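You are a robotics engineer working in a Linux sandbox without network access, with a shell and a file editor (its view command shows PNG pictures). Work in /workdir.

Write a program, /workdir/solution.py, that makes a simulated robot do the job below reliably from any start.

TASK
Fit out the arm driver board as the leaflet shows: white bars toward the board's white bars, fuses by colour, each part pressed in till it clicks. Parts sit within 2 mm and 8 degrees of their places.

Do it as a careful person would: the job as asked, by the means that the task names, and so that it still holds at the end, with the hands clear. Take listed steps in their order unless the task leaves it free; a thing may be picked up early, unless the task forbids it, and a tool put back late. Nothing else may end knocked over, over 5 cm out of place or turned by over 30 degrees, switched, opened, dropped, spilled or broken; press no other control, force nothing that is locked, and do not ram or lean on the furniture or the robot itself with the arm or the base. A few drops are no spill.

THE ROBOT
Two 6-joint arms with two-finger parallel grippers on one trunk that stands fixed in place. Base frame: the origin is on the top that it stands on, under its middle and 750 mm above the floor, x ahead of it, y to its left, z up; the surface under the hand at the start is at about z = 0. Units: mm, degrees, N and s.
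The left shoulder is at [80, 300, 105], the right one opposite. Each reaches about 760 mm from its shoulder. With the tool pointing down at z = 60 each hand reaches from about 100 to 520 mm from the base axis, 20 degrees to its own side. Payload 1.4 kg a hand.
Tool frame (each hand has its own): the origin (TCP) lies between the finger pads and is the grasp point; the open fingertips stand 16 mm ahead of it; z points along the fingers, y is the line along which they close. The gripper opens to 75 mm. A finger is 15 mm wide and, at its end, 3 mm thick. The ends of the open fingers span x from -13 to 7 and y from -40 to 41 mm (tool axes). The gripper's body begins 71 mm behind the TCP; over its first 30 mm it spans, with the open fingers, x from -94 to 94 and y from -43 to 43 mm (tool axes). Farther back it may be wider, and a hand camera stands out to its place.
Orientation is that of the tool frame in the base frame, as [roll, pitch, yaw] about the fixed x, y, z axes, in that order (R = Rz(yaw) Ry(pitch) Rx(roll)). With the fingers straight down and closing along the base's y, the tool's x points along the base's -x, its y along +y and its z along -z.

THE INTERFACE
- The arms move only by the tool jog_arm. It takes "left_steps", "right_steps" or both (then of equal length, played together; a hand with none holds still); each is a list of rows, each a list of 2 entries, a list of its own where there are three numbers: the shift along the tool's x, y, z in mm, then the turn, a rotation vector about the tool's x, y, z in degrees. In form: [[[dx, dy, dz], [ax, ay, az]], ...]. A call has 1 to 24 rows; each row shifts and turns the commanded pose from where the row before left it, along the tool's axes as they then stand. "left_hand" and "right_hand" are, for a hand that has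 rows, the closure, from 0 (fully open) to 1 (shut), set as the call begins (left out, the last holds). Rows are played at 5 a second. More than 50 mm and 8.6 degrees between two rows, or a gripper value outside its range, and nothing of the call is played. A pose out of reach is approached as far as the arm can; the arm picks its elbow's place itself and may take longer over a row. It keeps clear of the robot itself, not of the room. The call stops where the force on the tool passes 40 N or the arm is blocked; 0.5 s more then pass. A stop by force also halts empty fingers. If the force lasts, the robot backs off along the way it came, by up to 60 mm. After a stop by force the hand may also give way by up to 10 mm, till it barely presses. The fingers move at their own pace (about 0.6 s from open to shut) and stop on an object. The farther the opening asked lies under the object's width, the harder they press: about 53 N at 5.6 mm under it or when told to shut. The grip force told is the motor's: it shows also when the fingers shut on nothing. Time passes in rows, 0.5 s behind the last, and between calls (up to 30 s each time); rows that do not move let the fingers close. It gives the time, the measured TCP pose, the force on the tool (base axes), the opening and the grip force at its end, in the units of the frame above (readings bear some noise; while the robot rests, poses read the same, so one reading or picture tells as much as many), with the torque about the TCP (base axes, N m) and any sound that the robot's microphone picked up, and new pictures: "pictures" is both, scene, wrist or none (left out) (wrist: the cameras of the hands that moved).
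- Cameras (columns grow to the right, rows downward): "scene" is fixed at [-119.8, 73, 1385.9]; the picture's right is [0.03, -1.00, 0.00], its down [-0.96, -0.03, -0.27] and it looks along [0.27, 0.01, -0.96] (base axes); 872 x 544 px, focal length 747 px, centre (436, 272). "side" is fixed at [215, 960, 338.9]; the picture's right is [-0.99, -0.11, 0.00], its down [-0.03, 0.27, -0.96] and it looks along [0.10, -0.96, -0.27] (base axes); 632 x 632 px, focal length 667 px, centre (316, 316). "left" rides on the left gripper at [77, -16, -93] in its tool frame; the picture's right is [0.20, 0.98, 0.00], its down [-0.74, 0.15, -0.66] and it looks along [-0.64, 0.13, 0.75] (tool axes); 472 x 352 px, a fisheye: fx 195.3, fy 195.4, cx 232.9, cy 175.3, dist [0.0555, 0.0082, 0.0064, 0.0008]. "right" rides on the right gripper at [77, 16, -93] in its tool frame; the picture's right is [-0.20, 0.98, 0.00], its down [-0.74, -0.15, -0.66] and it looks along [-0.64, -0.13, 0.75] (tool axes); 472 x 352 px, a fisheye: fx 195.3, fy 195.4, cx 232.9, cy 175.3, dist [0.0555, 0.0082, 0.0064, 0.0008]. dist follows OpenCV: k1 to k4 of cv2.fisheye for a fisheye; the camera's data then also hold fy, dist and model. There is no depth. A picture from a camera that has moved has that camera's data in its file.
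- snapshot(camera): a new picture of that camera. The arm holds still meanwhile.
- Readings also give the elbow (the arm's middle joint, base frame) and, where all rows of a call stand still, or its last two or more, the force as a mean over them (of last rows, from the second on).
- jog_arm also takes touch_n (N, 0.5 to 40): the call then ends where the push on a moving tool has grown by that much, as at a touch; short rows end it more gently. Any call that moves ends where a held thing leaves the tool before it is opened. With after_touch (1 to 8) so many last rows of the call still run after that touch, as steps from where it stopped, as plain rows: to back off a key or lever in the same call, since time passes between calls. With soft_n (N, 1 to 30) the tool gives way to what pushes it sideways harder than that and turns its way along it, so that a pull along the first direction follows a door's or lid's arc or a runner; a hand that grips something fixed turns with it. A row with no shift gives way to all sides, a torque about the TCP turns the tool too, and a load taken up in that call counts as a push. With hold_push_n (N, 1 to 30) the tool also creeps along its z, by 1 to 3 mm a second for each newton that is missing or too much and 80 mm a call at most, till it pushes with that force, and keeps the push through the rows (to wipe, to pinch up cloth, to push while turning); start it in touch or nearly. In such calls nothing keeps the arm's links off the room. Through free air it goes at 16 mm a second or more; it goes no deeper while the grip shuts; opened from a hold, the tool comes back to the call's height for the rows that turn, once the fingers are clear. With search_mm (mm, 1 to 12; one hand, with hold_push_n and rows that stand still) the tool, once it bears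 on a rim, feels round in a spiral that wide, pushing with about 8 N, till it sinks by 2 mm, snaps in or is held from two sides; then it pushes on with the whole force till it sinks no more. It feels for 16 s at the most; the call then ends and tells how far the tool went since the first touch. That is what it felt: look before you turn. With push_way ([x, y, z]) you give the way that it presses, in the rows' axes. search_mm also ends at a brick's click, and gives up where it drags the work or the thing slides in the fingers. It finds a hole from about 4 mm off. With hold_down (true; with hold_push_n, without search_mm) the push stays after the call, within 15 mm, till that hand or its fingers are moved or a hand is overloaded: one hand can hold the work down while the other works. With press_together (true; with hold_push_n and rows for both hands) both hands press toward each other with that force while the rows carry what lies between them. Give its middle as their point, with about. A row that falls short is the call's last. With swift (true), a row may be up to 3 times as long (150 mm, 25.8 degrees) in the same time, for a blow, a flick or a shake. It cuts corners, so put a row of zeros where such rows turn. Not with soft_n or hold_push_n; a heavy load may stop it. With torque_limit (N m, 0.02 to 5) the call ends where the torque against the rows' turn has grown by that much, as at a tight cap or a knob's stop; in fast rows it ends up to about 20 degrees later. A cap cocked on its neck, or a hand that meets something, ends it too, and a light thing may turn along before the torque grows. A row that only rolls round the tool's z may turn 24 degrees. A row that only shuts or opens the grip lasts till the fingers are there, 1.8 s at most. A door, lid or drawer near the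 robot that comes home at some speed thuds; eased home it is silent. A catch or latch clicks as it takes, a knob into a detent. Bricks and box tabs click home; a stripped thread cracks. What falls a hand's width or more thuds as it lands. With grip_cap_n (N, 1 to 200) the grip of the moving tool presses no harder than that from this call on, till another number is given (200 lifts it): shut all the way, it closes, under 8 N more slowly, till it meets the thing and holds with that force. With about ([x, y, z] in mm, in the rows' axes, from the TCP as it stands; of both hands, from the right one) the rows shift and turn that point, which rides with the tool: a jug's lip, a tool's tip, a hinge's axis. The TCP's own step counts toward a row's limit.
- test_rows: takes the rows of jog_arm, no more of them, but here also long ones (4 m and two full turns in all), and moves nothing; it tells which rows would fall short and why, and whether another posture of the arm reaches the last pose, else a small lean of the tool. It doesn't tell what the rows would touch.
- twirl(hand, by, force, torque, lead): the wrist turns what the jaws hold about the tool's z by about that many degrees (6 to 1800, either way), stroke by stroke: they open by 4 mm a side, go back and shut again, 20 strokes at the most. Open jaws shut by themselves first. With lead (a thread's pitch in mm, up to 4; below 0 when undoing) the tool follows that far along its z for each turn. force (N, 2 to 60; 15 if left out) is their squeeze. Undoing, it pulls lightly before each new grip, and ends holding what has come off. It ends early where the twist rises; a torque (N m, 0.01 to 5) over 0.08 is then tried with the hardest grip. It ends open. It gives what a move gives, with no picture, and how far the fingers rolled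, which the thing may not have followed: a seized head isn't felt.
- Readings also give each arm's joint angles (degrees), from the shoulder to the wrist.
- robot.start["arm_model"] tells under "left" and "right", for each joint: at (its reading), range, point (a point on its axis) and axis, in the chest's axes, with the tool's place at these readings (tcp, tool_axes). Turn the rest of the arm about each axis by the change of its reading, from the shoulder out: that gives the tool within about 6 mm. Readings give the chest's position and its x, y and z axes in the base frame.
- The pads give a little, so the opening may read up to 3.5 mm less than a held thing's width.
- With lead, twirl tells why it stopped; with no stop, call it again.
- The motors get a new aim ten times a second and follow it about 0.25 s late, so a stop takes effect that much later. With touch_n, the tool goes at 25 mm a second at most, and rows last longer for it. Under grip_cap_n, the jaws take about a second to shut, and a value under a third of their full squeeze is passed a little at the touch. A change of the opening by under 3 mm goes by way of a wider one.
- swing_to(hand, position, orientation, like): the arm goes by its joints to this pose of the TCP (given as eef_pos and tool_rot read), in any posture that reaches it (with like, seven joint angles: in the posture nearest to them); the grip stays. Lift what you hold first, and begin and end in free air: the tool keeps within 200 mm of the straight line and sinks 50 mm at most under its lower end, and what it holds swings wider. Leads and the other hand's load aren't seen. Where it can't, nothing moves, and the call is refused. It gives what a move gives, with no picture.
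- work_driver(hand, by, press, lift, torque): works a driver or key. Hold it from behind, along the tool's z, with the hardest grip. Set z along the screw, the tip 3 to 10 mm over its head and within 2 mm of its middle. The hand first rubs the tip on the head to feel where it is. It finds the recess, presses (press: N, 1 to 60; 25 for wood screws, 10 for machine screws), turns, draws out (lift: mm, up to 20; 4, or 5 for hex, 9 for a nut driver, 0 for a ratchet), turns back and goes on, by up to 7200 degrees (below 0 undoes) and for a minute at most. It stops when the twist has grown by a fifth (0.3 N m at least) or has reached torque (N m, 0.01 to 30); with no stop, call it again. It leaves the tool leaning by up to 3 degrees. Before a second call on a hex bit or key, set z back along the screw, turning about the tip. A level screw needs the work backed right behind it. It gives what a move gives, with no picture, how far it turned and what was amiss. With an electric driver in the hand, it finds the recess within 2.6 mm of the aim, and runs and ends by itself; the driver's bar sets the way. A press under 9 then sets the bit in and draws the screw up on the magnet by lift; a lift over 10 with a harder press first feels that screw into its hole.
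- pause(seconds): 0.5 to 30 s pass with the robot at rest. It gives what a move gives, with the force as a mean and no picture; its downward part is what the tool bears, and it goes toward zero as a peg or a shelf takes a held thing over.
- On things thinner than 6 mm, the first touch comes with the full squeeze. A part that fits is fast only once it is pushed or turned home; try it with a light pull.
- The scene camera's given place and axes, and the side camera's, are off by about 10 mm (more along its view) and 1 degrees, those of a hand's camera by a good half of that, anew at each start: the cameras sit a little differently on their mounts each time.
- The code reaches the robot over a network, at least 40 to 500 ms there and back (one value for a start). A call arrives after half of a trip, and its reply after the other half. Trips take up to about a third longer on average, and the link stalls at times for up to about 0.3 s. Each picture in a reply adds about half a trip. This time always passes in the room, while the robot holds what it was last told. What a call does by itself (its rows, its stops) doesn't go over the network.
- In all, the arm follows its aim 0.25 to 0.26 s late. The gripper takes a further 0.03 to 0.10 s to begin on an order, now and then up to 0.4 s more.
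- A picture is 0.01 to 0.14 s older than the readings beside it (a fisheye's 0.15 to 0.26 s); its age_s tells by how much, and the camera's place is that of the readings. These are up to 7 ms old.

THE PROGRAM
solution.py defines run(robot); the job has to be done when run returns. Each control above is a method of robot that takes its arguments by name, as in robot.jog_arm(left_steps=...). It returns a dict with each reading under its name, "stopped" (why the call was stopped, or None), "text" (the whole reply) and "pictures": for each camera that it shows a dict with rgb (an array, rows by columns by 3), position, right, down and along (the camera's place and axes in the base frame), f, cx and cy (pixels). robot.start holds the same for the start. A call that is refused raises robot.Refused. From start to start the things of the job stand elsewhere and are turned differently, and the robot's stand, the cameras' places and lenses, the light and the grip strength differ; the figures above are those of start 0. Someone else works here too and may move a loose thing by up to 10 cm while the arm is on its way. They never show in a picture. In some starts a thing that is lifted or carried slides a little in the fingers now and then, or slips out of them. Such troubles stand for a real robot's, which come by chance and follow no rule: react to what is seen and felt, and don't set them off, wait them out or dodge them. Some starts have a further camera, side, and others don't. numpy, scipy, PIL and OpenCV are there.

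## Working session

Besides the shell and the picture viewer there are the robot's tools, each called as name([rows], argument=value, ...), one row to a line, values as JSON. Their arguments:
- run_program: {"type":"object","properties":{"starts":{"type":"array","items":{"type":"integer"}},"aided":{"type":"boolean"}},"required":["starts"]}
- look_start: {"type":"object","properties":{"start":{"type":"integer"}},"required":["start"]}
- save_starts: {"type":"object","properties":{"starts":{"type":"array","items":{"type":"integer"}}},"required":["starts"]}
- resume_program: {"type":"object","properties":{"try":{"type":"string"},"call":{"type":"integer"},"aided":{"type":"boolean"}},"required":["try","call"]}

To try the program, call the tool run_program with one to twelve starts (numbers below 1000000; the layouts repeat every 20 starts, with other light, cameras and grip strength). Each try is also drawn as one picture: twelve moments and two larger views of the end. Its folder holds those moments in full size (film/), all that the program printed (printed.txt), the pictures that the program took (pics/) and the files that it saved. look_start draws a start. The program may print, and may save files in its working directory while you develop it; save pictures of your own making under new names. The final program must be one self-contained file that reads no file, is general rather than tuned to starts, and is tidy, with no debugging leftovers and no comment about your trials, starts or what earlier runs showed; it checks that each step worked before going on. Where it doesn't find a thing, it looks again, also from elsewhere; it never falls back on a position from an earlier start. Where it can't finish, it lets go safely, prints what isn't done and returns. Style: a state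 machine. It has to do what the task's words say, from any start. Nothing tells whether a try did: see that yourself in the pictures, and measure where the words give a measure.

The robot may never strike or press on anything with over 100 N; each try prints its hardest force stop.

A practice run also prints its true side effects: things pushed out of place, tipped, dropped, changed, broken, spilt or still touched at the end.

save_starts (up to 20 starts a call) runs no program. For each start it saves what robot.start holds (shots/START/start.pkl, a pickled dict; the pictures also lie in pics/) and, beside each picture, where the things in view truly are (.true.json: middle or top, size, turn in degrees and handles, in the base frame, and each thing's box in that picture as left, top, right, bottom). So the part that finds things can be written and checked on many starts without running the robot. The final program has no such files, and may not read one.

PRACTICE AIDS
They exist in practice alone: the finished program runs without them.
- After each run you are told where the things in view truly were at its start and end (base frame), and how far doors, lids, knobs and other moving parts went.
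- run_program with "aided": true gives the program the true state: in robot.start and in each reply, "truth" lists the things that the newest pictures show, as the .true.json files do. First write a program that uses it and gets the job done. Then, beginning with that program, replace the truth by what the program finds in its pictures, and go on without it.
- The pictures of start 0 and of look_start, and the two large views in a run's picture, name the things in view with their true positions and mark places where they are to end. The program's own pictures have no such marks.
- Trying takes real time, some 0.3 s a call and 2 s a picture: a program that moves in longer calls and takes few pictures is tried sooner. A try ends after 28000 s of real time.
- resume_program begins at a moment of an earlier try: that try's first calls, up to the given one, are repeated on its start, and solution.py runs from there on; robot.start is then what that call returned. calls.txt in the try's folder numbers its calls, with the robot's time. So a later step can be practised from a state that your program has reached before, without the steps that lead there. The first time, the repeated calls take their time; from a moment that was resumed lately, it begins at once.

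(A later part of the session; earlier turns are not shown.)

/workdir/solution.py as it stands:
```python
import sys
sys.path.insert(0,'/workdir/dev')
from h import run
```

```bash
cd /workdir; wc -l src/*.py; cat build.sh use.sh; cat dev.txt; cat src/j_job.py
```

```text
   161 src/a_geometry.py
   365 src/b_vision.py
   168 src/c_models.py
   401 src/d_arm.py
   221 src/e_room.py
   216 src/f_find.py
   115 src/g_parts.py
   236 src/h_world.py
   260 src/i_plan.py
   602 src/j_job.py
  2745 total
#!/bin/bash
cd /workdir; cat src/*.py > dev/sol.py
#!/bin/bash
printf "import sys\nsys.path.insert(0,'/workdir/dev')\nfrom $1 import run\n" > /workdir/solution.py


# -------------------------------------------------------------------- the job

class Job:
    """The state machine.  Each state is a method that returns the next state, or None at the end."""

    PATIENCE = 30    # setbacks for each seat
    SECONDS = 12000  # for the whole job
    SLIPS = exp6([(x, 0, z, 0, turn * DEG, 0) for x, z, turn in ((0, 0, 0), (0, 4, 0), (4, 1, 0), (-4, 3, 0),
                                                                  (4, -4, 0), (0, 1, 12), (0, 1, -12))])

    def __init__(self, robot):
        self.calibration = Calibration({side: given_mount(robot.start, side) for side in SIDES})
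        self.world, self.mover = World(self.calibration), Mover(robot, self.calibration)
        self.planner, self.arms, self.ear = Planner(self.mover, self.world), self.mover.arms, self.mover.ear
        self.troubles = Stopped, Blocked, robot.Refused, ValueError, cv2.error
        self.kind = self.part = self.plan = self.board = self.target = self.last_seen = None
        self.holder = self.held = self.width = self.watcher = None
        self.parked, self.setbacks, self.failed, self.missed, self.doubtful = set(), Counter(), [], [], []
        self.tries = self.reviews = 0

    def run(self):
        state = self.survey
        while state:
            if self.setbacks[self.kind] > 4 * self.PATIENCE or self.arms[0].reply["time_s"] > self.SECONDS:
                state = self.abandon
            state = self.step(state)
        missing = [seat.kind.name for seat in self.world.seats if not seat.taken]
        print("Not fitted: " + ", ".join(missing) if missing else "All parts are fitted.")

    def step(self, state):
        try:
            return state()
        except self.troubles as trouble:
            self.setback(f"{state.__name__}: {trouble}")
            return self.recover

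    # ---- helpers

    def setback(self, reason, weight=1):
        print(f"{self.kind.name if self.kind else 'table'}: {reason}")
        self.setbacks[self.kind] += weight

    def given_up(self, kind):
        return self.setbacks[kind] > self.PATIENCE * (np.sqrt(len(kind.seats)) if kind else 1)

    def survey_terrain(self, without=None):
        self.mover.terrain = self.world.terrain(without)

    def park(self, arm):
        if arm.side not in self.parked:
            out = 1 if arm.side == "left" else -1
            self.mover.travel(arm, arm.joints(tool_pose((250, 480 * out, 170), 45 * out * DEG, -20 * DEG))[0])
            self.parked.add(arm.side)

    def use(self, arm):
        """Gets the other arm out of the way."""
        self.watcher = None
        self.parked.discard(arm.side)
        self.park(self.mover.other(arm))

    def nearest_arm(self, point):
        return min(self.arms, key=lambda arm: np.linalg.norm(point - ARM_FOOT[arm.side]) + 100 * (arm.side in self.parked))

    def cover(self, arm, points, count, distances=(200, 380)):
        """Takes pictures that together show the points well."""
        self.use(arm)
        seen, views = np.zeros(len(points)), []
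        for _ in range(count):
            q, cameras = self.mover.vantages(arm, points, distances, 5000)
            gain = (np.exp(-2 * seen) * (1 - np.exp(-2 * self.mover.sharpness(arm, cameras, points) ** 2))).sum(1)
            views.append(self.mover.look_from_best(arm, q, gain / gain.max(), 10))
            seen += self.mover.sharpness(arm, views[-1].T, points) ** 2
            self.world.register(views[-1])
        return views

    def study_board(self, arm, views, count):
        """Looks at the board from postures unlike those so far."""
        self.use(arm)
        for _ in range(count):
            points = apply(self.world.place(self.world.board), grid((-80, 81), (-60, 61), 40, 15).reshape(-1, 3))
            q, cameras = self.mover.vantages(arm, points.mean(0)[None], (150, 330))
            known = [view.q for view in views if view.side == arm.side] + [arm.q]
            novelty = np.linalg.norm(q[:, None] - known, axis=2).min(1)
            sharpness = np.minimum(self.mover.sharpness(arm, cameras, points), 0.9).mean(1)
            views.append(self.mover.look_from_best(arm, q, sharpness + 0.4 * np.minimum(novelty, 1.2)))
            self.world.register(views[-1])

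    def look_closely(self, point, radius):
        """Takes two steep, near pictures from different sides of what lies around a point."""
        arm, views, ring = self.nearest_arm(point), [], point + radius * sphere(12) * (1, 1, 0.4)
        self.use(arm)
        for steepest in (0.92, 0.75):
            q, cameras = self.mover.vantages(arm, point[None], (90, 230), 6000)
            eyes = cameras[:, :3, 3]
            distance = np.linalg.norm(eyes - point, axis=1)
            ways = (eyes - point) / distance[:, None]
            shown = (self.mover.sharpness(arm, cameras, ring) > 0).mean(1) + self.mover.terrain.in_sight(point, eyes)
            scores = 2 * shown + np.minimum(130 / distance, 1) + 2 * np.minimum(ways[:, 2], steepest)
            for view in views:
                way = (view.T[:3, 3] - point) / np.linalg.norm(view.T[:3, 3] - point)
                scores += np.minimum(np.linalg.norm(ways - way, axis=1), 0.7)
            views.append(self.mover.look_from_best(arm, q, scores, 12))
            self.world.register(views[-1])
        self.world.refresh(views)
        return [view.hide(*view.fingers, 4) for view in views]

    def carry(self, arm, held):
        """Notes which arm has the part, and the part's pose in its tool's frame."""
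        for each in self.arms:
            each.load = apply(held, self.kind.corners) if each is arm else np.zeros((0, 3))
        self.holder, self.held = arm, held

    def in_hand(self, slack=1):
        """The hold on the part as it is now."""
        return Hold(self.holder, Grasp(inv(self.held), self.width, slack=slack), self.width, 0)

    def slipped(self):
        """Whether the part is no longer held as it was when the plan was made."""
        distance, angle = gap_between(inv(self.plan.put.grasp.T), self.held)
        return distance > 4 or angle > 6 * DEG or self.holder.gap < self.width - 3.2

    def grip(self, hold, T):
        """Shuts the fingers on the part at T.  Returns its pose in the tool's frame, or None if they missed."""
        arm, grasp = hold.arm, hold.grasp
        error = log6(inv(arm.T) @ T @ grasp.T)
        self.dev("at", arm.T, T @ grasp.T) #DEV
        if np.linalg.norm(error[:3]) > 4.5:
            self.setback("the fingers did not get to their place")
        else:
            arm.stay(5, gap=0)
            self.dev("grip", "gap %.1f of %.1f" % (arm.gap, grasp.width)) #DEV
            if -3.2 < arm.gap - grasp.width < 1.8:
                return exp6(error * (1, 0, 1, 0, 1, 0)) @ inv(grasp.T)
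            self.setback(f"the fingers stopped at {arm.gap:.1f} mm, not at {grasp.width:.1f} mm")
        self.leave(arm, hold.gap)
        return None

    def lift(self, **options):
        return self.holder.slide(UP @ self.holder.T, free=False, **options)

    def leave(self, arm, gap):
        """Opens the fingers and draws them back.  Returns the view from there."""
        arm.stay(3, gap=gap)
        return arm.slide(arm.T @ BACK, free=False, still=2, pictures="wrist")

    def see_held(self, view, doubt=1.0, scenery=(), others=()):
        """Measures the part's pose in the hand.  It may have slid, but stays flat against the pads."""
        tool, pads, views = view.fingers[1], shift(z=10), [view, *others]

        def fitted(held, mm, degrees):
            return fit(views, self.kind.model, tool @ held, carried_spread(inv(pads) @ held, mm, degrees),
                       ((2, 3), (1, 6)), [view.fingers, *scenery], stiffness=2, wobble=[0] + [0.25] * len(others))

        found = fitted(self.held, doubt * np.array([0.4, 0.2, 0.4]), doubt * np.array([0.4, 1, 0.4]))
        slid = max((fitted(pads @ slip @ inv(pads) @ self.held, (3, 0.4, 3), (0.7, 8, 0.7)) for slip in self.SLIPS),
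                   key=lambda each: each.explained)
        self.dev("held", found, tool @ self.held, slid) #DEV
        surely = slid.explained > 1.1 * found.explained + (10 if others else 45)
        self.carry(self.holder, inv(tool) @ (slid if surely else found).T)

    def see_board(self, view, T):
        """Measures the board's pose past the fingers and the part at T.  Returns the fit, or None."""
        found = self.world.board.match(view.hide(*view.fingers, 4).hide(self.kind.model, T, 4), self.board, 0.15)
        self.dev("board", found, self.board) #DEV
        if found:
            self.board = found.T
        return found

    def watch(self, arm, T):
        """The watcher's view of a part at T, if there is one, with its camera set right by the board."""
        if not self.watcher:
            return []
        view = self.watcher.stay(1, pictures="wrist")
        view = view.hide(*view.fingers, 4).hide(Model(hand_solids(arm.side, arm.gap)[-2:]), arm.T, 4)
        return self.world.pinned(view, view.hide(Model(finger_solids(arm.gap)), arm.T, 5).hide(self.kind.model, T, 5), self.board)

    def see_both(self, view, watched=True):
        """Measures the board and the part over it; False if the board is not there any more."""
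        before, T = self.board, view.fingers[1] @ self.held
        if not self.see_board(view, T) or gap_between(before @ self.plan.goal, self.board @ self.plan.goal)[0] > 8:
            return False
        others = self.watch(self.holder, T) if watched else []
        self.see_held(view, 2.5 if others else 0.7, [(self.world.board.model, self.board)], others)
        self.dev("offset", self.offset() / spread(1, 1)) #DEV
        return True

    def see_offered(self, view, T, across, along):
        """Measures the pose of the part in the other hand; it is within some mm of T across and along the sight."""
        giver, sight = self.holder, pose(turns([self.kind.middle(T) - view.T[:3, 3]], 1)[0])
        view, start = view.hide(palm_model(giver.gap), T @ inv(self.held), 6), T
        sigma = carried_spread(sight @ pose(T[:3, :3]) @ shift(*-self.kind.centre), (across, across, along), 1.2)
        for levels in (((3, 3), (2, 4)), ((2, 2), (1, 6))):
            fingers = Model(finger_solids(giver.gap)), T @ inv(self.held)
            found = fit([view], self.kind.model, start, sigma, levels, [view.fingers, fingers], stiffness=2)
            T = found.T
        self.dev("offered", found, start) #DEV
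        return T

    def offset(self):
        """Of the part in hand from its seat."""
        return log6(inv(self.board @ self.plan.goal) @ self.holder.T @ self.held)

    def over_seat(self, height, x=0.0, y=0.0):
        """The tool's pose with the part's pins at a height over their socket."""
        return self.board @ self.plan.goal @ shift(x, y, self.kind.travel + height) @ inv(self.held)

    def aim(self):
        """Where to set the pins: at the offset that is likeliest to fit, given those that did not."""
        offsets = grid((-3, 3.1), (-3, 3.1), 0.3).reshape(-1, 3)[:, :2]

        def fits(others):
            return np.exp(-(np.linalg.norm(offsets[:, None] - np.reshape(others, (-1, 2)), axis=-1) / 1.3) ** 3)

        belief = np.exp(-(offsets ** 2).sum(1) / 2) * (1 - 0.7 * fits(self.missed)).prod(1)
        return offsets[(fits(offsets) @ belief).argmax()]

    def free_seats(self):
        return [seat for seat in self.world.seats if seat.kind is self.kind and not seat.taken]

    # ---- states: finding things

    def survey(self):
        """Finds the board, the trays, the leaflet and the parts, and calibrates the arms by them."""
        world, views = self.world, []
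        self.survey_terrain()
        for arm, out in zip(self.arms, (1, -1)):
            if arm.gap < arm.OPEN - 2:
                self.park(arm)
                arm.stay(3, gap=arm.OPEN)
            points = grid((90, 600), (-40, 640), 35, 10).reshape(-1, 3) * (1, out, 1)
            views += self.cover(arm, points[np.linalg.norm(points - ARM_FOOT[arm.side], axis=1) > 70], 7)
            if not arm.measured:
                arm.find_fingers(views[-7:])
                arm.note_lens()
        if not world.complete():
            self.setback("the board or a tray was not found", 8)
            return self.finish if self.given_up(self.kind) else self.survey
        world.refresh(views)
        leaflet = find_leaflet([view.hide(*view.fingers, 8) for view in views])
        world.leaflet = world.leaflet if leaflet is None else leaflet
        self.survey_terrain()
        for arm in self.arms[::-1]:
            self.study_board(arm, views, 3)
        world.refresh(views)
        world.spot_parts([view.hide(*view.fingers, 8) for view in views], (70, 620), np.add(world.sides(), (-80, 80)))
        return self.choose

    def choose(self):
        """Takes a part of the first step of the leaflet that is not done."""
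        if self.doubtful:
            return self.inspect
        kinds = [seat.kind for seat in self.world.seats if not seat.taken and not self.given_up(seat.kind)]
        if not kinds:
            return self.review
        self.kind = min(kinds, key=lambda kind: (kind.step, self.setbacks[kind] // 8))
        parts = [part for part in self.world.parts if part.kind is self.kind]
        if not parts:
            self.setback("none is in sight", 5)
            return self.survey
        self.part = min(parts, key=lambda part: (part.misses, -part.score))
        return self.locate

    def locate(self):
        """Measures the part and its neighbours from near."""
        world, part = self.world, self.part
        if self.given_up(self.kind):
            return self.choose
        self.survey_terrain()
        views = self.look_closely(part.middle, part.kind.radius + 8)
        if not world.measure(part, views, self.mover.terrain):
            self.setback("it is not where it was")
            world.parts.remove(part)
            self.last_seen = part.middle
            return self.search
        for other in world.near(part.middle, 110):
            if other is not part and not world.measure(other, views, self.mover.terrain):
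                if np.linalg.norm(other.middle - part.middle) < 0.8 * (other.kind.radius + part.kind.radius):
                    world.parts.remove(other)
        return self.decide

    def search(self):
        """Looks all over the table around the place where the part was last."""
        world, (x, y) = self.world, self.last_seen[:2, None] + (-135, 135)
        self.survey_terrain()
        views = self.cover(self.nearest_arm(self.last_seen), grid(x, y, 20, 10).reshape(-1, 3), 4, (160, 300))
        world.refresh(views)
        world.spot_parts([view.hide(*view.fingers, 5) for view in views], x, y)
        return self.survey if self.kind in world.dropped and world.wanted(self.kind) > 0 else self.choose

    def find_board(self):
        """Looks for the board from higher up, with the part in hand."""
        self.setback("the board is not where it was")
        points = apply(self.world.place(self.world.board), grid((-170, 171), (-150, 151), 30, 15).reshape(-1, 3))
        self.cover(self.holder, points, 2, (240, 380))
        return self.route

    # ---- states: moving a part

    def decide(self):
        """Chooses a grasp on the part.  If none leads to its seat, the part is first tipped or dragged."""
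        part, planner = self.part, self.planner
        self.survey_terrain(part)
        picks = planner.picks(part.kind.grasps, part.T)
        if not picks and part.misses < 2:
            picks = planner.picks([replace(grasp, slack=1) for grasp in part.kind.grasps], part.T)
        if not picks or part.misses > 3:
            return self.drag
        for pick in picks:
            pick.cost += sum(pick.arm is other.arm and pick.grasp.T[:3, 1] @ other.grasp.T[:3, 1] > 0.9
                             for other in self.failed)
        self.plan = planner.plan(part.kind, part.T, sorted(picks, key=lambda pick: pick.cost), self.free_seats())
        if not self.plan:
            self.setback("no way to its seat as it lies", 2)
            pick = min(picks, key=lambda pick: pick.cost - 4 * min(lean_of(part.T @ pick.grasp.T), 0.55))
            self.plan = planner.anywhere(part.kind, pick)
        self.dev("plan", self.plan) #DEV
        return self.pick

    def drag(self):
        """Draws the part a little way with the shut fingertips on its top."""
        part, tip = self.part, (0, 0, TIP)
        self.setback("it cannot be taken where it lies", 2)
        part.misses = 0
        arm, start, way = self.planner.drag(part)
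        self.survey_terrain()
        self.use(arm)
        self.mover.travel(arm, arm.joints(start @ BACK)[0], gap=0, still=3)
        arm.slide(start @ shift(z=-18))
        arm.halt_over(start, 5)
        arm.settle(start, tip, 1, 3)
        arm.slide(shift(*way) @ arm.T, 4, free=False, still=2, lead=arm.give(arm.q, tip, way / 16 - (0, 0, 3)))
        arm.lower(-10 / arm.lever(arm.T))
        arm.slide(UP @ arm.T, free=False)
        part.T, part.exact = shift(*way / 2) @ part.T, False
        return self.locate

    def pick(self):
        """Checks from just over the part that it is still there, takes it and lifts it."""
        part, hold = self.part, self.plan.pick
        arm, kind = hold.arm, part.kind
        self.survey_terrain()
        self.use(arm)
        view = self.mover.travel(arm, arm.joints(part.T @ hold.grasp.T @ BACK)[0], gap=hold.gap, still=3, pictures="wrist")
        found = fit([view], kind.model, part.T, carried_spread(pose(part.T[:3, :3]), (2.5, 2.5, 0.7), (1, 1, 2.5)),
                    ((2, 4), (1, 6)), [*self.world.scenery(part), view.fingers], stiffness=2)
        self.dev("hover", found, part.T) #DEV
        if found.agreement < 0.3 or found.explained < 120 or gap_between(part.T, found.T)[0] > 7:
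            self.setback("it has moved")
            return self.locate
        part.T, part.misses, self.failed = found.T, part.misses + 1, self.failed + [hold]
        target = part.T @ hold.grasp.T
        on_floor = self.mover.terrain.height(apply(target, finger_points(hold.grasp.width))).min() < 1.5
        arm.slide(target @ shift(z=-18))
        arm.halt_over(target, 5)
        arm.settle(target, (0, 0, TIP), 0.4 + 0.08 * (hold.gap - hold.grasp.width), 3.5 * on_floor)
        held = self.grip(hold, part.T)
        if held is None:
            return self.locate
        self.world.parts.remove(part)
        self.carry(arm, held)
        self.width = hold.grasp.width
        self.survey_terrain()
        self.ear.clicked = False
        self.see_held(self.lift(still=2, pictures="wrist"), 3)
        return self.route

    def route(self):
        """Chooses what to do with the part as it is held now."""
        if self.holder.gap < 0.6:
            return self.lose
        self.survey_terrain()
        if self.holder.gap < self.width - 3.2 or self.given_up(self.kind):
            self.setback("it cannot go on as it is held", 2)
            return self.let_go
        self.plan = self.planner.plan(self.kind, self.part.T, [self.in_hand()], self.free_seats())
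        self.dev("plan", self.plan) #DEV
        if not self.plan:
            self.setback("no way to its seat as it is held", 2)
            return self.let_go
        if self.plan.station is not None:
            return self.hand_over
        return self.insert if self.plan.seat else self.set_down

    def hand_over(self):
        """One hand holds the part out, and the other takes it."""
        giver, hold = self.holder, self.plan.put
        taker, play = hold.arm, hold.grasp.width + 9
        self.use(giver)
        self.see_held(self.mover.travel(giver, giver.joints(self.plan.station @ inv(self.held))[0], still=2, pictures="wrist"))
        distance, angle = gap_between(inv(self.plan.pick.grasp.T), self.held)
        if distance > 4 or angle > 6 * DEG or giver.gap < self.width - 3.2:
            self.setback("it has slid in the fingers", 0.5)
            return self.route
        self.parked.clear()
        T = giver.T @ self.held
        view = self.mover.travel(taker, taker.joints(T @ hold.grasp.T @ shift(z=-70))[0], gap=play, still=3, pictures="wrist")
        T = self.see_offered(view, T, 3, 0.7)
        T = self.see_offered(taker.halt_over(T @ hold.grasp.T, 26, still=2, pictures="wrist"), T, 1.2, 0.4)
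        taker.settle(T @ hold.grasp.T, (0, 0, TIP), 0.5)
        held = self.grip(hold, T)
        if held is None:
            taker.slide(taker.T @ BACK)
            return self.route
        self.carry(taker, held)
        self.width, opening = hold.grasp.width, self.width + 9
        giver.stay(3, gap=opening)
        giver.slide(giver.T @ shift(z=-70), free=False)
        self.see_held(taker.stay(1, pictures="wrist"), 3)
        return self.route

    def set_down(self):
        """Puts the part down on free ground."""
        arm, goal = self.holder, self.plan.goal
        self.use(arm)
        self.see_held(self.mover.travel(arm, arm.joints(UP @ goal @ inv(self.held))[0], still=2, pictures="wrist"))
        if arm.gap < 0.6:
            return self.lose
        arm.halt_over(goal @ inv(self.held), 5)
        arm.settle(goal @ inv(self.held), self.held[:3, 3], 3, 1.5)
        self.part = Part(self.kind, goal, self.part.score)
        self.world.parts.append(self.part)
        self.carry(None, None)
        self.leave(arm, self.plan.put.gap)
        return self.locate

    def let_go(self):
        """Puts the part down wherever that can be done."""
        self.plan = self.planner.anywhere(self.kind, self.in_hand())
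        return self.set_down

    def lose(self):
        """Notes that the part has fallen."""
        self.setback("it slipped out of the fingers")
        self.world.dropped.add(self.kind)
        self.last_seen = self.holder.T[:3, 3]
        self.carry(None, None)
        return self.survey if self.last_seen[2] > 250 else self.search

    # ---- states: fitting a part

    def insert(self):
        """Carries the part over its seat and measures both."""
        arm, world = self.holder, self.world
        self.use(arm)
        self.board = expected = world.place(world.board)
        view = self.mover.travel(arm, arm.joints(self.over_seat(30))[0], still=2, pictures="wrist")
        found = self.see_board(view, view.fingers[1] @ self.held)
        if not found:
            return self.find_board
        self.board = world.learn(world.board, view, found)
        self.see_held(view, 1, [(world.board.model, self.board)])
        self.tries, self.missed = 0, []
        distance, angle = gap_between(expected @ self.plan.goal, self.board @ self.plan.goal)
        if distance < 8 and angle < 5 * DEG and not self.slipped():
            return self.post_watcher
        self.setback("the board or the part has shifted", 0.5)
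        return self.route

    def post_watcher(self):
        """Brings the free hand to where its camera shows the part and its seat from another side."""
        watcher, tool = self.mover.other(self.holder), self.over_seat(3)
        self.survey_terrain()
        q, scores = self.planner.lookouts(self.holder, tool, apply(tool @ self.held, self.kind.corners))
        self.parked.discard(watcher.side)
        self.watcher = watcher
        if not self.mover.go_to_best(watcher, q[scores > 0.15], scores[scores > 0.15], 14):
            self.use(self.holder)
        self.dev("lookout", "%d, best %.2f, at %s" % (len(q), scores.max(initial=0), (watcher.T @ watcher.mount)[:3, 3] - tool[:3, 3])) #DEV
        return self.approach

    def approach(self):
        """Brings the pins to just over their socket."""
        self.holder.halt_over(self.over_seat(0), 7, still=2, pictures="wrist")
        return self.align

    def align(self):
        """Measures the part against its socket, and sets the wrist so that the pins will meet their slots."""
        arm = self.holder
        self.tries += 1
        if not self.see_both(arm.view()):
            self.setback("the board has moved")
            self.lift()
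            return self.route
        error = self.offset()
        if self.slipped() or self.tries > 10:
            self.setback("it has to be held otherwise", 0.5)
            self.lift()
            return self.let_go if self.tries > 10 else self.route
        rise = error[2] - self.kind.travel
        if np.linalg.norm(error[:2]) > 6 or rise > 16 or np.linalg.norm(error[3:5]) > 4 * DEG:
            arm.slide(shift(z=max(18 - rise, 4)) @ arm.T, free=False)
            return self.approach
        if rise < 4:
            arm.lower((rise - 7) / arm.lever(arm.T))
        self.target = self.over_seat(0, *self.aim())
        arm.trim(self.target, self.held[:3, 3], 0.45)
        return self.press

    def press(self):
        """Presses the part in: harder only if it is seen to have entered its socket."""
        arm, board, pins, down = self.holder, self.board, self.held[:3, 3], -self.board[:3, 2]
        self.dev("aim", "%s left %s" % (self.aim(), (arm.miss(self.target, pins) * (0, 0, 0, 240, 170, 57))[3:])) #DEV
        view = arm.lower(arm.miss(self.target, pins)[1], pins, 22 * down, pictures="wrist")
        self.dev("push", "offset %s force %s" % (self.offset() / spread(1, 1), arm.reply[arm.side + "_force"])) #DEV
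        if not self.ear.clicked and self.see_both(view, watched=False):
            error = self.offset()
            self.missed.append(error[:2])
            if error[2] < self.kind.travel - 1.3 and np.linalg.norm(error[:2]) < 2:
                arm.press_on(pins, 8 * down)
                self.dev("more", "offset %s force %s" % (self.offset() / spread(1, 1), arm.reply[arm.side + "_force"])) #DEV
        self.board = board
        arm.lower(0)
        if self.ear.clicked:
            return self.release
        self.setback("it did not click", 0.5)
        arm.lower((self.offset()[2] - self.kind.travel - 8) / arm.lever(arm.T), pictures="wrist")
        return self.release if self.ear.clicked else self.align

    def release(self):
        """Lets go of the part and checks that it stays in its seat."""
        arm, seat, world = self.holder, self.plan.seat, self.world
        self.carry(None, None)
        self.failed, self.doubtful = [], [seat]
        world.mark(seat, True)
        view = self.leave(arm, self.plan.put.gap)
        view = view.hide(*view.fingers, 3)
        views = world.pinned(view, view, self.board) + self.watch(arm, self.board @ seat.T)
        if self.ear.clicked and world.shows_fitted(views, self.board, seat):
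            self.doubtful = []
        self.ear.clicked = False
        return self.choose

    def inspect(self):
        """Takes a close look at a seat that is in doubt.  If its part is not right, that counts as a loose one."""
        seat, world = self.doubtful.pop(), self.world
        self.survey_terrain()
        for _ in range(2):
            self.last_seen = seat.kind.middle(world.place(world.board) @ seat.T)
            views = self.look_closely(self.last_seen, 60)
            board = world.place(world.board)
            views = [pinned for view in views for pinned in world.pinned(view, view, board)]
            if not views or world.shows_fitted(views, board, seat):
                return self.choose
        self.kind = seat.kind
        self.setback("it is not in its seat", 3)
        world.mark(seat, False)
        world.dropped.add(seat.kind)
        return self.search

    def recover(self):
        """Frees the hands after a stop, and goes on with whatever is in hand."""
        for arm in sorted(self.arms, key=lambda arm: (arm is self.holder, -arm.T[2, 3])):
            if arm.adrift:
                arm.resync()
            if arm is self.holder and self.ear.clicked and self.plan and self.plan.seat:
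                return self.release
            at_work = arm.T[2, 3] < 65 or gap_between(*(each.T for each in self.arms))[0] < 80
            with contextlib.suppress(Stopped):
                if at_work and arm is self.holder:
                    self.lift()
                elif at_work and arm is not self.watcher:
                    self.leave(arm, min(arm.gap + 6, arm.OPEN))
            self.mover.ease(arm)
        if self.holder:
            return self.route
        return self.choose if self.world.complete() else self.survey

    # ---- states: the end

    def review(self):
        """Looks over all the seats once more."""
        world = self.world
        if self.reviews == 2:
            return self.finish
        self.reviews += 1
        self.survey_terrain()
        views = self.look_closely(world.place(world.board)[:3, 3] + (0, 0, 30), 105)
        board = world.place(world.board)
        views = [pinned for view in views for pinned in world.pinned(view, view, board)]
        self.doubtful = [seat for seat in world.seats if seat.taken and not world.shows_fitted(views, board, seat)]
        return self.inspect if self.doubtful else self.finish

    def finish(self):
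        """Takes both hands clear."""
        self.survey_terrain()
        for arm in sorted(self.arms, key=lambda arm: -arm.T[2, 3]):
            self.park(arm)

    def abandon(self):
        """Puts down what is held and takes the hands clear, as far as that can be done."""
        with contextlib.suppress(*self.troubles):
            if self.holder:
                self.let_go()
                self.set_down()
        with contextlib.suppress(*self.troubles):
            self.finish()


def run(robot):
    Job(robot).run()cat: dev.txt: No such file or directory
```

```bash
cd /workdir; cat src/g_parts.py src/h_world.py
```

```text
# ---------------------------------------------------------------------- parts

@dataclass
class Faces:
    """Two opposite faces of a part that the fingers can close on, along one of its axes."""
    axis: int
    width: float
    middle: tuple
    depths: tuple            # how far the fingertips may reach past the middle, the best first
    cost: float = 0.0
    leans: tuple = (0, 180)  # of the fingers, from coming straight down against `up`
    deepest: float = np.inf  # no point of the fingers gets farther than this under the middle
    up: tuple = (0, 0, 1)


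@dataclass(eq=False)
class Grasp:
    """The tool's pose in a part's frame."""
    T: np.ndarray
    width: float
    cost: float = 0.0
    slack: int = 0           # 1 once the part is held so, when less is asked of its margins


def grasps_on(faces):
    points, up = finger_points(faces.width), np.array(faces.up, float)
    for lean, turn, (rank, depth) in itertools.product(range(-165, 181, 15), (1, -1), enumerate(faces.depths)):
        closing = turn * np.eye(3)[faces.axis]
        R = np.c_[np.cross(up, closing), closing, -up] @ rot(1, lean * DEG)
        T = pose(R, faces.middle) @ shift(0.3 * depth, 0, depth - TIP)
        lift = max(((faces.middle - apply(T, points)) @ up).max() - faces.deepest, 0)
        if faces.leans[0] <= abs(lean) <= faces.leans[1] and lift < 3:
            yield Grasp(pose(p=lift * up) @ T, faces.width, faces.cost + 0.3 * rank + 0.1 * lift)


class Kind:
    """A kind of part: how it looks, how it can be held and where it goes on the board."""

    ANY_TURN = turns(sphere(60), 20)

    def __init__(self, step, name, solids, colours, faces, seats, socket_top, ups=((0, 0, 1),)):
        self.step, self.name, self.solids, self.colours, self.model = step, name, solids, colours, Model(solids)
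        self.looks = Looks(solids, sorted({material.split(":")[0] for material, _ in solids}))
        self.centre, self.corners, self.radius = self.looks.centre, self.looks.corners, self.looks.radius
        self.grasps = [grasp for pair in faces for grasp in grasps_on(pair)]
        self.seats, self.usual = [shift(*seat) for seat in seats], turns(ups[:1], 36)
        self.travel = socket_top - seats[0][2]
        self.keyed = any(material == "white" for material, _ in solids)
        self.ups, self.height = ups, np.ptp(self.corners @ ups[0])
        core = max(self.model.solids, key=lambda corners: np.prod(np.ptp(corners, axis=0)))
        self.core = core.mean(0)
        twins = [np.eye(3)] + [rot(axis, np.pi) for axis in range(3 if self.keyed else 2)]
        if abs(np.subtract(*np.ptp(core, axis=0)[::2])) < 3:
            twins += [rot(1, np.pi / 2) @ R for R in twins]
        self.twins = shift(*self.core) @ pose(np.array(twins)) @ shift(*-self.core)

    def middle(self, T):
        return apply(T, [self.centre])[..., 0, :]

    def differ(self, A, B):
        """Whether the part is turned quite differently in two poses."""
        same = [B] if self.keyed else [B, B @ flat_pose(0, 0, np.pi)]
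        return gap_between(A, np.array(same))[1].min() > 30 * DEG

    def identify(self, views, spot, reach, scenery):
        """Fits of a part that lies within reach of a spot."""
        def fitted(T):
            return fit(views, self.model, T, spread(3, 10), ((2, 3), (1, 6)), scenery, stiffness=2, wobble=0.6)

        marked = [self.looks.marks(view, spot + (0, 0, 12), reach + 2, scenery) for view in views]
        fits = [fitted(T) for R, count in ((self.usual, 3), (self.ANY_TURN, 4))
                for T in self.looks.search(marked, self.looks.lying(R, spot), reach)[:count]]
        return fits + [fitted(T) for T in max(fits, key=lambda found: found.merit).T @ self.twins[1:]]

    def mistake(self, views, T, scenery, closing=None):
        """If the views show plainly that the part at T lies another way round, the turn that leads to that.

        Fingers that are shut on the part along `closing`, in its own axes, rule out some turns.
        """
        twins = [twin for twin in self.twins if closing is None or abs(closing @ twin[:3, :3] @ closing) > 0.7]
        fits = [fit(views, self.model, T @ twin, spread(2, 3), ((2, 2), (1, 5)), scenery, 2, 0.3) for twin in twins]
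        best = max(fits, key=lambda found: found.merit)
        dprint("      twins", np.round([found.merit for found in fits])) #DEV
        return inv(T) @ best.T if (best.merit - fits[0].merit) * len(views) > 270 and best.support > 0.35 else None


def fuse_kind(colour, x):
    faces, ups = [Faces(1, 4.5, (0, 0, 14.5), (4, 2), leans=(0, 45))], ((0, 1, 0), (0, -1, 0))
    for up in ups:
        faces += [Faces(0, 18.4, (0, 0, z), (1.5,), cost, (0, 45), 1.5, up) for z, cost in ((9, 0.2), (7.5, 0.2), (13, 0.4))]
        faces.append(Faces(2, 18.8, (0, 0, 9.4), (1.5,), 1.0, (0, 45), 1.5, up))
    return Kind(4, colour + " fuse", fuse_solids(colour), (colour,), faces, [(x, -47.6, 19.3)], 24.9, ups)


def leaflet_order():
    """The kinds of part, in the order of the leaflet's steps."""
    dark = ("glass", "navy", "slate")
    display = [Faces(0, 33.8, (0, 0, 12.7), (4, 2.5)), Faces(1, 32.8, (0, 0, 12.7), (4, 2.5)),
               Faces(1, 26, (0, 0, 8), (2,), 0.3, (135, 180))]
    processor = [*(Faces(1, 23.5, (x, 0, 12.7), (4, 2.5), abs(x) / 20) for x in (0, -14, 14)),
                 Faces(0, 55, (0, 0, 12.7), (4, 2.5), 1.0)]
    driver = [Faces(0, 16.8, (0, 3.8, 22), (5, 3), 0, (0, 105), 7), Faces(1, 16, (0, 3.8, 22), (5, 3), 0.2, (0, 105), 7),
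              Faces(0, 25.9, (0, 0, 12.7), (4, 2.5), 0.2), Faces(1, 33, (0, 0, 12.7), (4, 2.5), 0.2)]
    relay = [Faces(axis, width, (0, 0, z), (6, 3), 0.2 * (1 - axis) + 0.1 * (z != 25))
             for axis, width in enumerate((22.5, 15.5)) for z in (14, 25, 29)]
    plug = [Faces(axis, width, (0, 0, z), (5, 2.5), 0.2 * (1 - axis) + 0.1 * (z != 18))
            for axis, width in enumerate((21.5, 13.5)) for z in (11, 18)]
    return [Kind(2, "display", display_solids(), dark, display, [(3, -5.6, 17.4)], 23),
            Kind(2, "processor", processor_solids(), dark, processor, [(-56, -5.6, 17.4)], 23),
            Kind(3, "driver", driver_solids(), ("purple",), driver, [(x, 41.24, 17.8) for x in DRIVER_X], 23),
            *map(fuse_kind, ("red", "blue", "yellow"), FUSE_X),
            Kind(5, "plug", plug_solids(), ("green",), plug, [(x, -47.6, 16.8) for x in PLUG_X], 24.9),
            Kind(6, "relay", relay_solids(), ("orange",), relay, [(x, -5.6, 17.2) for x in RELAY_X], 25.4)]


# ---------------------------------------------------------------------- world

@dataclass(eq=False)
class Part:
    """A loose part.  Until it has been seen from near, only its place counts, not its turn."""
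    kind: Kind
    T: np.ndarray
    score: float
    exact: bool = False
    misses: int = 0  # how often the fingers have failed to get it where it lies

    @property
    def middle(self):
        return self.kind.middle(self.T)


@dataclass(eq=False)
class Seat:
    """A part's place on the board."""
    kind: Kind
    T: np.ndarray
    taken: bool = False


class World:
    """What is known of the things on the table."""

    POLE = [disc("", 0, 0, 52, 0, 60)[1], disc("", 0, 0, 36, 0, 300)[1]]
    TRAY_EDGE = Model(TRAY_RIM + [TRAY_CARD])
    CELL = 3.0

    def __init__(self, calibration):
        self.calibration, self.kinds = calibration, leaflet_order()
        self.seats = [Seat(kind, T) for kind in self.kinds for T in kind.seats]
        self.trays = (Landmark("modules tray", modules_tray_solids(), ("pink",), 10),
                      Landmark("fuse tray", fuse_tray_solids(), ("pink",), 11))
        self.leaflet, self.parts, self.dropped = None, [], set()
        self.model_board()

    def fitted_board(self, without=None):
        """The solids of the board with the parts in it."""
        solids = board_solids()
        for seat in self.seats:
            if seat.taken and seat is not without:
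                solids += [(":".join([ink, seat.kind.name, *rest]), corners)
                           for material, corners in moved(seat.T, seat.kind.solids)
                           for ink, *rest in [material.split(":")] if corners[:, 2].max() > 26]
        return solids

    def model_board(self):
        self.board = Landmark("board", self.fitted_board(), ("pcb", "socket", "red", "yellow", "purple", "orange"), 19)

    def mark(self, seat, taken):
        seat.taken = taken
        self.model_board()

    def wanted(self, kind):
        """How many more loose parts of a kind there must be than are known."""
        return sum(seat.kind is kind and not seat.taken for seat in self.seats) - sum(part.kind is kind for part in self.parts)

    def place(self, landmark):
        return self.calibration.place(landmark.name)

    def refresh(self, views):
        """Gives views their cameras' poses by the newest calibration."""
        for view in views:
            T = self.calibration.camera(view.side, view.q, view.way)
            view.T, view.fingers = T, (view.fingers[0], T @ inv(view.T) @ view.fingers[1])

    def complete(self):
        return all(self.place(landmark) is not None for landmark in (self.board, *self.trays))

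    def learn(self, landmark, view, found):
        """Takes a landmark's fit to a view into the calibration.  Returns its pose as the view then shows it."""
        seen, before = inv(view.T) @ found.T, self.place(landmark)
        self.calibration.add(view, landmark.name, found)
        self.calibration.solve()
        self.refresh([view])
        if before is not None and landmark in self.trays:
            self.carry(before, self.place(landmark))
        return view.T @ seen

    def register(self, view):
        """Looks for the board and the trays in a view and learns from them."""
        for landmark in (self.board, *self.trays):
            if found := landmark.find(view.hide(*view.fingers, 4 if view.sure else 12), self.place(landmark)):
                self.learn(landmark, view, found)

    def carry(self, before, after):
        """The parts in a tray go along with it."""
        for part in self.parts:
            if (abs(apply(inv(before), [part.middle])[0, :2]) < TRAY_BOTTOM[1][-1, :2]).all():
                part.T = after @ inv(before) @ part.T

    def fixtures(self):
        """The board and the trays, as models with their poses."""
        pairs = [(landmark.model, self.place(landmark)) for landmark in (self.board, *self.trays)]
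        pairs += [(self.TRAY_EDGE, self.place(tray)) for tray in self.trays]
        return [(model, T) for model, T in pairs if T is not None]

    def scenery(self, without=None):
        return self.fixtures() + [(part.kind.model, part.T) for part in self.parts if part.exact and part is not without]

    def sides(self):
        """The table is known between these y; beyond the trays and the parts lie other things."""
        edges = [apply(self.place(tray), TRAY_BOTTOM[1])[:, 1] for tray in self.trays if self.place(tray) is not None]
        if len(edges) < 2:
            return 0, 0
        edges = np.hstack(edges + [part.middle[1] + (-30, 30) for part in self.parts if part.exact])
        return edges.min() - 15, edges.max() + 15

    def terrain(self, without=None):
        low, high = self.sides()
        obstacles = [*self.POLE, box("", (720, 800), (-950, 950), (0, 300))[1],
                     box("", (10, 800), (high, 950), (0, 88))[1], box("", (10, 800), (-950, low), (0, 42 if low else 88))[1]]
        leaflet = self.leaflet if self.leaflet is not None else flat_pose(455, 0, -90 * DEG) @ np.diag([4, 1, 1, 1])
        obstacles += [apply(leaflet, corners) for corners in LEAFLET_SLICES]
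        obstacles += [apply(T, corners) for model, T in self.scenery(without) for corners in model.solids]
        obstacles += [disc("", *part.middle[:2], part.kind.radius + 3, 0, 38)[1]
                      for part in self.parts if not part.exact and part is not without]
        floors = [(self.place(tray), TRAY_BOTTOM) for tray in self.trays] + [(self.place(self.board), PCB)]
        return Terrain([apply(T, corners) for T, (_, corners) in floors if T is not None], obstacles)

    def colour_maps(self, views, cells, terrain):
        """For each kind: how much of its colour the views show over each cell of the table."""
        inks = sorted({ink for kind in self.kinds for ink in kind.colours})
        maps, weights, fixtures = np.zeros((len(self.kinds),) + cells.shape[:2], np.float32), 0.15, self.fixtures()
        for view in views:
            weight = view_weight(view, cells + (0, 0, 10), terrain)
            if weight.any():
                patch = Patch(view, cells[weight > 0][::7], 30)
                marks = np.zeros(view.image.shape[:2] + (len(inks),), np.float32)
                marks[patch.low[1]:, patch.low[0]:][:patch.height, :patch.width] = evidence(
                    patch.image, inks, patch.backdrops(fixtures))
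                for total, kind in zip(maps, self.kinds):
                    image = np.maximum(marks[..., [inks.index(ink) for ink in kind.colours]].max(-1), 0)
                    total += weight * view.sample(cells + (0, 0, 0.6 * kind.height), image)[0]
                weights = weights + weight
        return (maps / weights).astype(np.float32)

    def spot_parts(self, views, x, y):
        """Finds anew the parts that lie within a rectangle of the table; on the board, only those that were dropped."""
        self.parts = [part for part in self.parts if not (x[0] < part.middle[0] < x[1] and y[0] < part.middle[1] < y[1])]
        terrain, cells, found = self.terrain(), grid(np.add(x, (-30, 30)), np.add(y, (-30, 30)), self.CELL), []
        cells[..., 2] = terrain.floor[terrain.cells(cells)]
        low, high = self.sides()
        beyond = (cells[..., 1] < low) | (cells[..., 1] > high)
        ground = (terrain.layers[terrain.cells(cells)][..., 0] < 10) | beyond
        for side in SIDES:
            ground &= (abs(cells - ARM_FOOT[side])[..., :2] > (52, 108)).any(-1)
        for kind, colour in list(zip(self.kinds, self.colour_maps(views, cells, terrain)))[::-1]:
            free = ground | (cells[..., 2] > 10) & (kind in self.dropped)
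            for part in self.parts + [part for part in found if part.score > 100]:
                free &= np.linalg.norm((cells - part.middle)[..., :2], axis=-1) > part.kind.radius + 3
            size = 0.35 * kind.radius / self.CELL
            blobs = (smooth(colour * free, size) - 1.5 * smooth(colour * free, 3 * size)) * free * (1 - 0.7 * beyond)
            peaks = np.flatnonzero((blobs == cv2.dilate(blobs, np.ones((17, 17)))) & (blobs > 0.02))
            count = max(self.wanted(kind), 0) + 2 * len(kind.colours) + (kind in self.dropped)
            if any(seat.kind is kind and not seat.taken for seat in self.seats):
                found += [self.check_spot(kind, views, cells.reshape(-1, 3)[peak], blobs.ravel()[peak], terrain)
                          for peak in peaks[np.argsort(-blobs.ravel()[peaks])][:count]]
        self.found = found #DEV
        for part in sorted(found, key=lambda part: -part.score):
            weakest = min((other.score for other in self.parts if other.kind is part.kind), default=0)
            if part.score > (4 if self.wanted(part.kind) > 0 else 0.4 * weakest + 15) and not self.near(part.middle, 20):
                self.parts.append(part)

    def identify(self, kind, views, point, reach, terrain, without=None):
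        """Fits of a part around a point, the best first; none if that is a fitted one.  On the board it may lie high."""
        spot, rises = np.r_[point[:2], terrain.floor[terrain.cells(point)]], (0, 8, 16)
        fits = sorted((found for rise in rises[:3 if spot[2] > 10 else 1]
                       for found in kind.identify(views, spot + (0, 0, rise), reach, self.scenery(without))),
                      key=lambda found: -found.merit)
        fitted = [seat.kind.middle(self.place(self.board) @ seat.T) for seat in self.seats if seat.taken]
        return [] if any(np.linalg.norm(middle - kind.middle(fits[0].T)) < 11 for middle in fitted) else fits

    def check_spot(self, kind, views, spot, strength, terrain):
        """A part at a spot that has its colour, scored by how well its model suits the best views."""
        weights = np.array([view_weight(view, spot + [[(0, 0, 12)]], terrain).item() for view in views])
        best = [views[i] for i in np.argsort(-weights)[:3] if weights[i] > 0.25 * weights.max()]
        for found in best and self.identify(kind, best, spot, 12, terrain):
            return Part(kind, found.T, np.sqrt(strength) * max(found.support - 0.25, 0) * found.merit)
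        return Part(kind, shift(*spot), 0)

    def measure(self, part, views, terrain):
        """Finds a part's pose from near views.  Returns it with any others that suit nearly as well, or nothing."""
        kind = part.kind
        views = [view for view in views if view.share_seen(apply(part.T, kind.corners)) > 0.7]
        fits = views and self.identify(kind, views, part.middle, 16, terrain, part)
        if not fits:
            return []
        best = fits[0]
        colour = kind.looks.colour_share(views, best.T, self.fixtures())
        rivals = [found.T for found in fits if (best.merit - found.merit) * len(views) < 280 and kind.differ(found.T, best.T)]
        dprint("   measure %s %s sup %.2f merit %.0f col %.2f tilt %.0f rivals %d" % (kind.name, kind.middle(best.T), best.support, best.merit, colour, np.arccos(best.T[2, 2]) / DEG, len(rivals))) #DEV
        if best.support < 0.42 or best.merit < 380 or colour + best.support < 0.62:
            return []
        rise = terrain.height(apply(best.T, kind.corners)).min()
        sight = np.mean([kind.middle(best.T) - view.T[:3, 3] for view in views], 0)
        part.T, part.exact = shift(*sight * (-rise / sight[2] if rise < 4 else 0)) @ best.T, True
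        return [part.T] + rivals

    def pinned(self, view, bare, board):
        """The view in a list, with its camera set right by the board as `bare` shows it; empty if it does not."""
        found = self.board.match(bare, board, 0.15)
        self.dev("pinned", found, board) #DEV
        if not found or gap_between(found.T, board)[0] > 15:
            return []
        view.T = board @ inv(found.T) @ view.T
        return [view]

    def shows_fitted(self, views, board, seat):
        """Whether views show a seat's part right down in it and the right way round."""
        kind, T, scenery = seat.kind, board @ seat.T, [(Model(self.fitted_board(seat)), board)]
        views = [view for view in views if view.share_seen(apply(T, kind.corners)) > 0.4]
        if not views:
            return False
        right, reverse = (fit(views, kind.model, T @ turn, spread((0.6, 0.6, 3), 1), ((2, 3), (1, 6)), scenery, 2, 0.3)
                          for turn in (np.eye(4), flat_pose(0, 0, np.pi)))
        self.dev("seated", right, T) #DEV
        dprint("      reverse merit %.0f" % reverse.merit) #DEV
        reversed_ = kind.keyed and reverse.merit > right.merit + 100
        return right.support > 0.33 and (inv(T) @ right.T)[2, 3] < 3.3 and not reversed_

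    def near(self, point, reach):
        return [part for part in self.parts if np.linalg.norm((part.middle - point)[:2]) < reach]


def view_weight(view, points, terrain):
    """How sharply and how steeply a view shows a grid of points; zero where they are hidden."""
    rays = view.T[:3, 3] - points
    distance = np.linalg.norm(rays, axis=-1)
    shown = view.sample(points)[1] & terrain.in_sight(points, view.T[:3, 3])
    return shown * (view.focal[0] * rays[..., 2] / distance ** 2) ** 2
```

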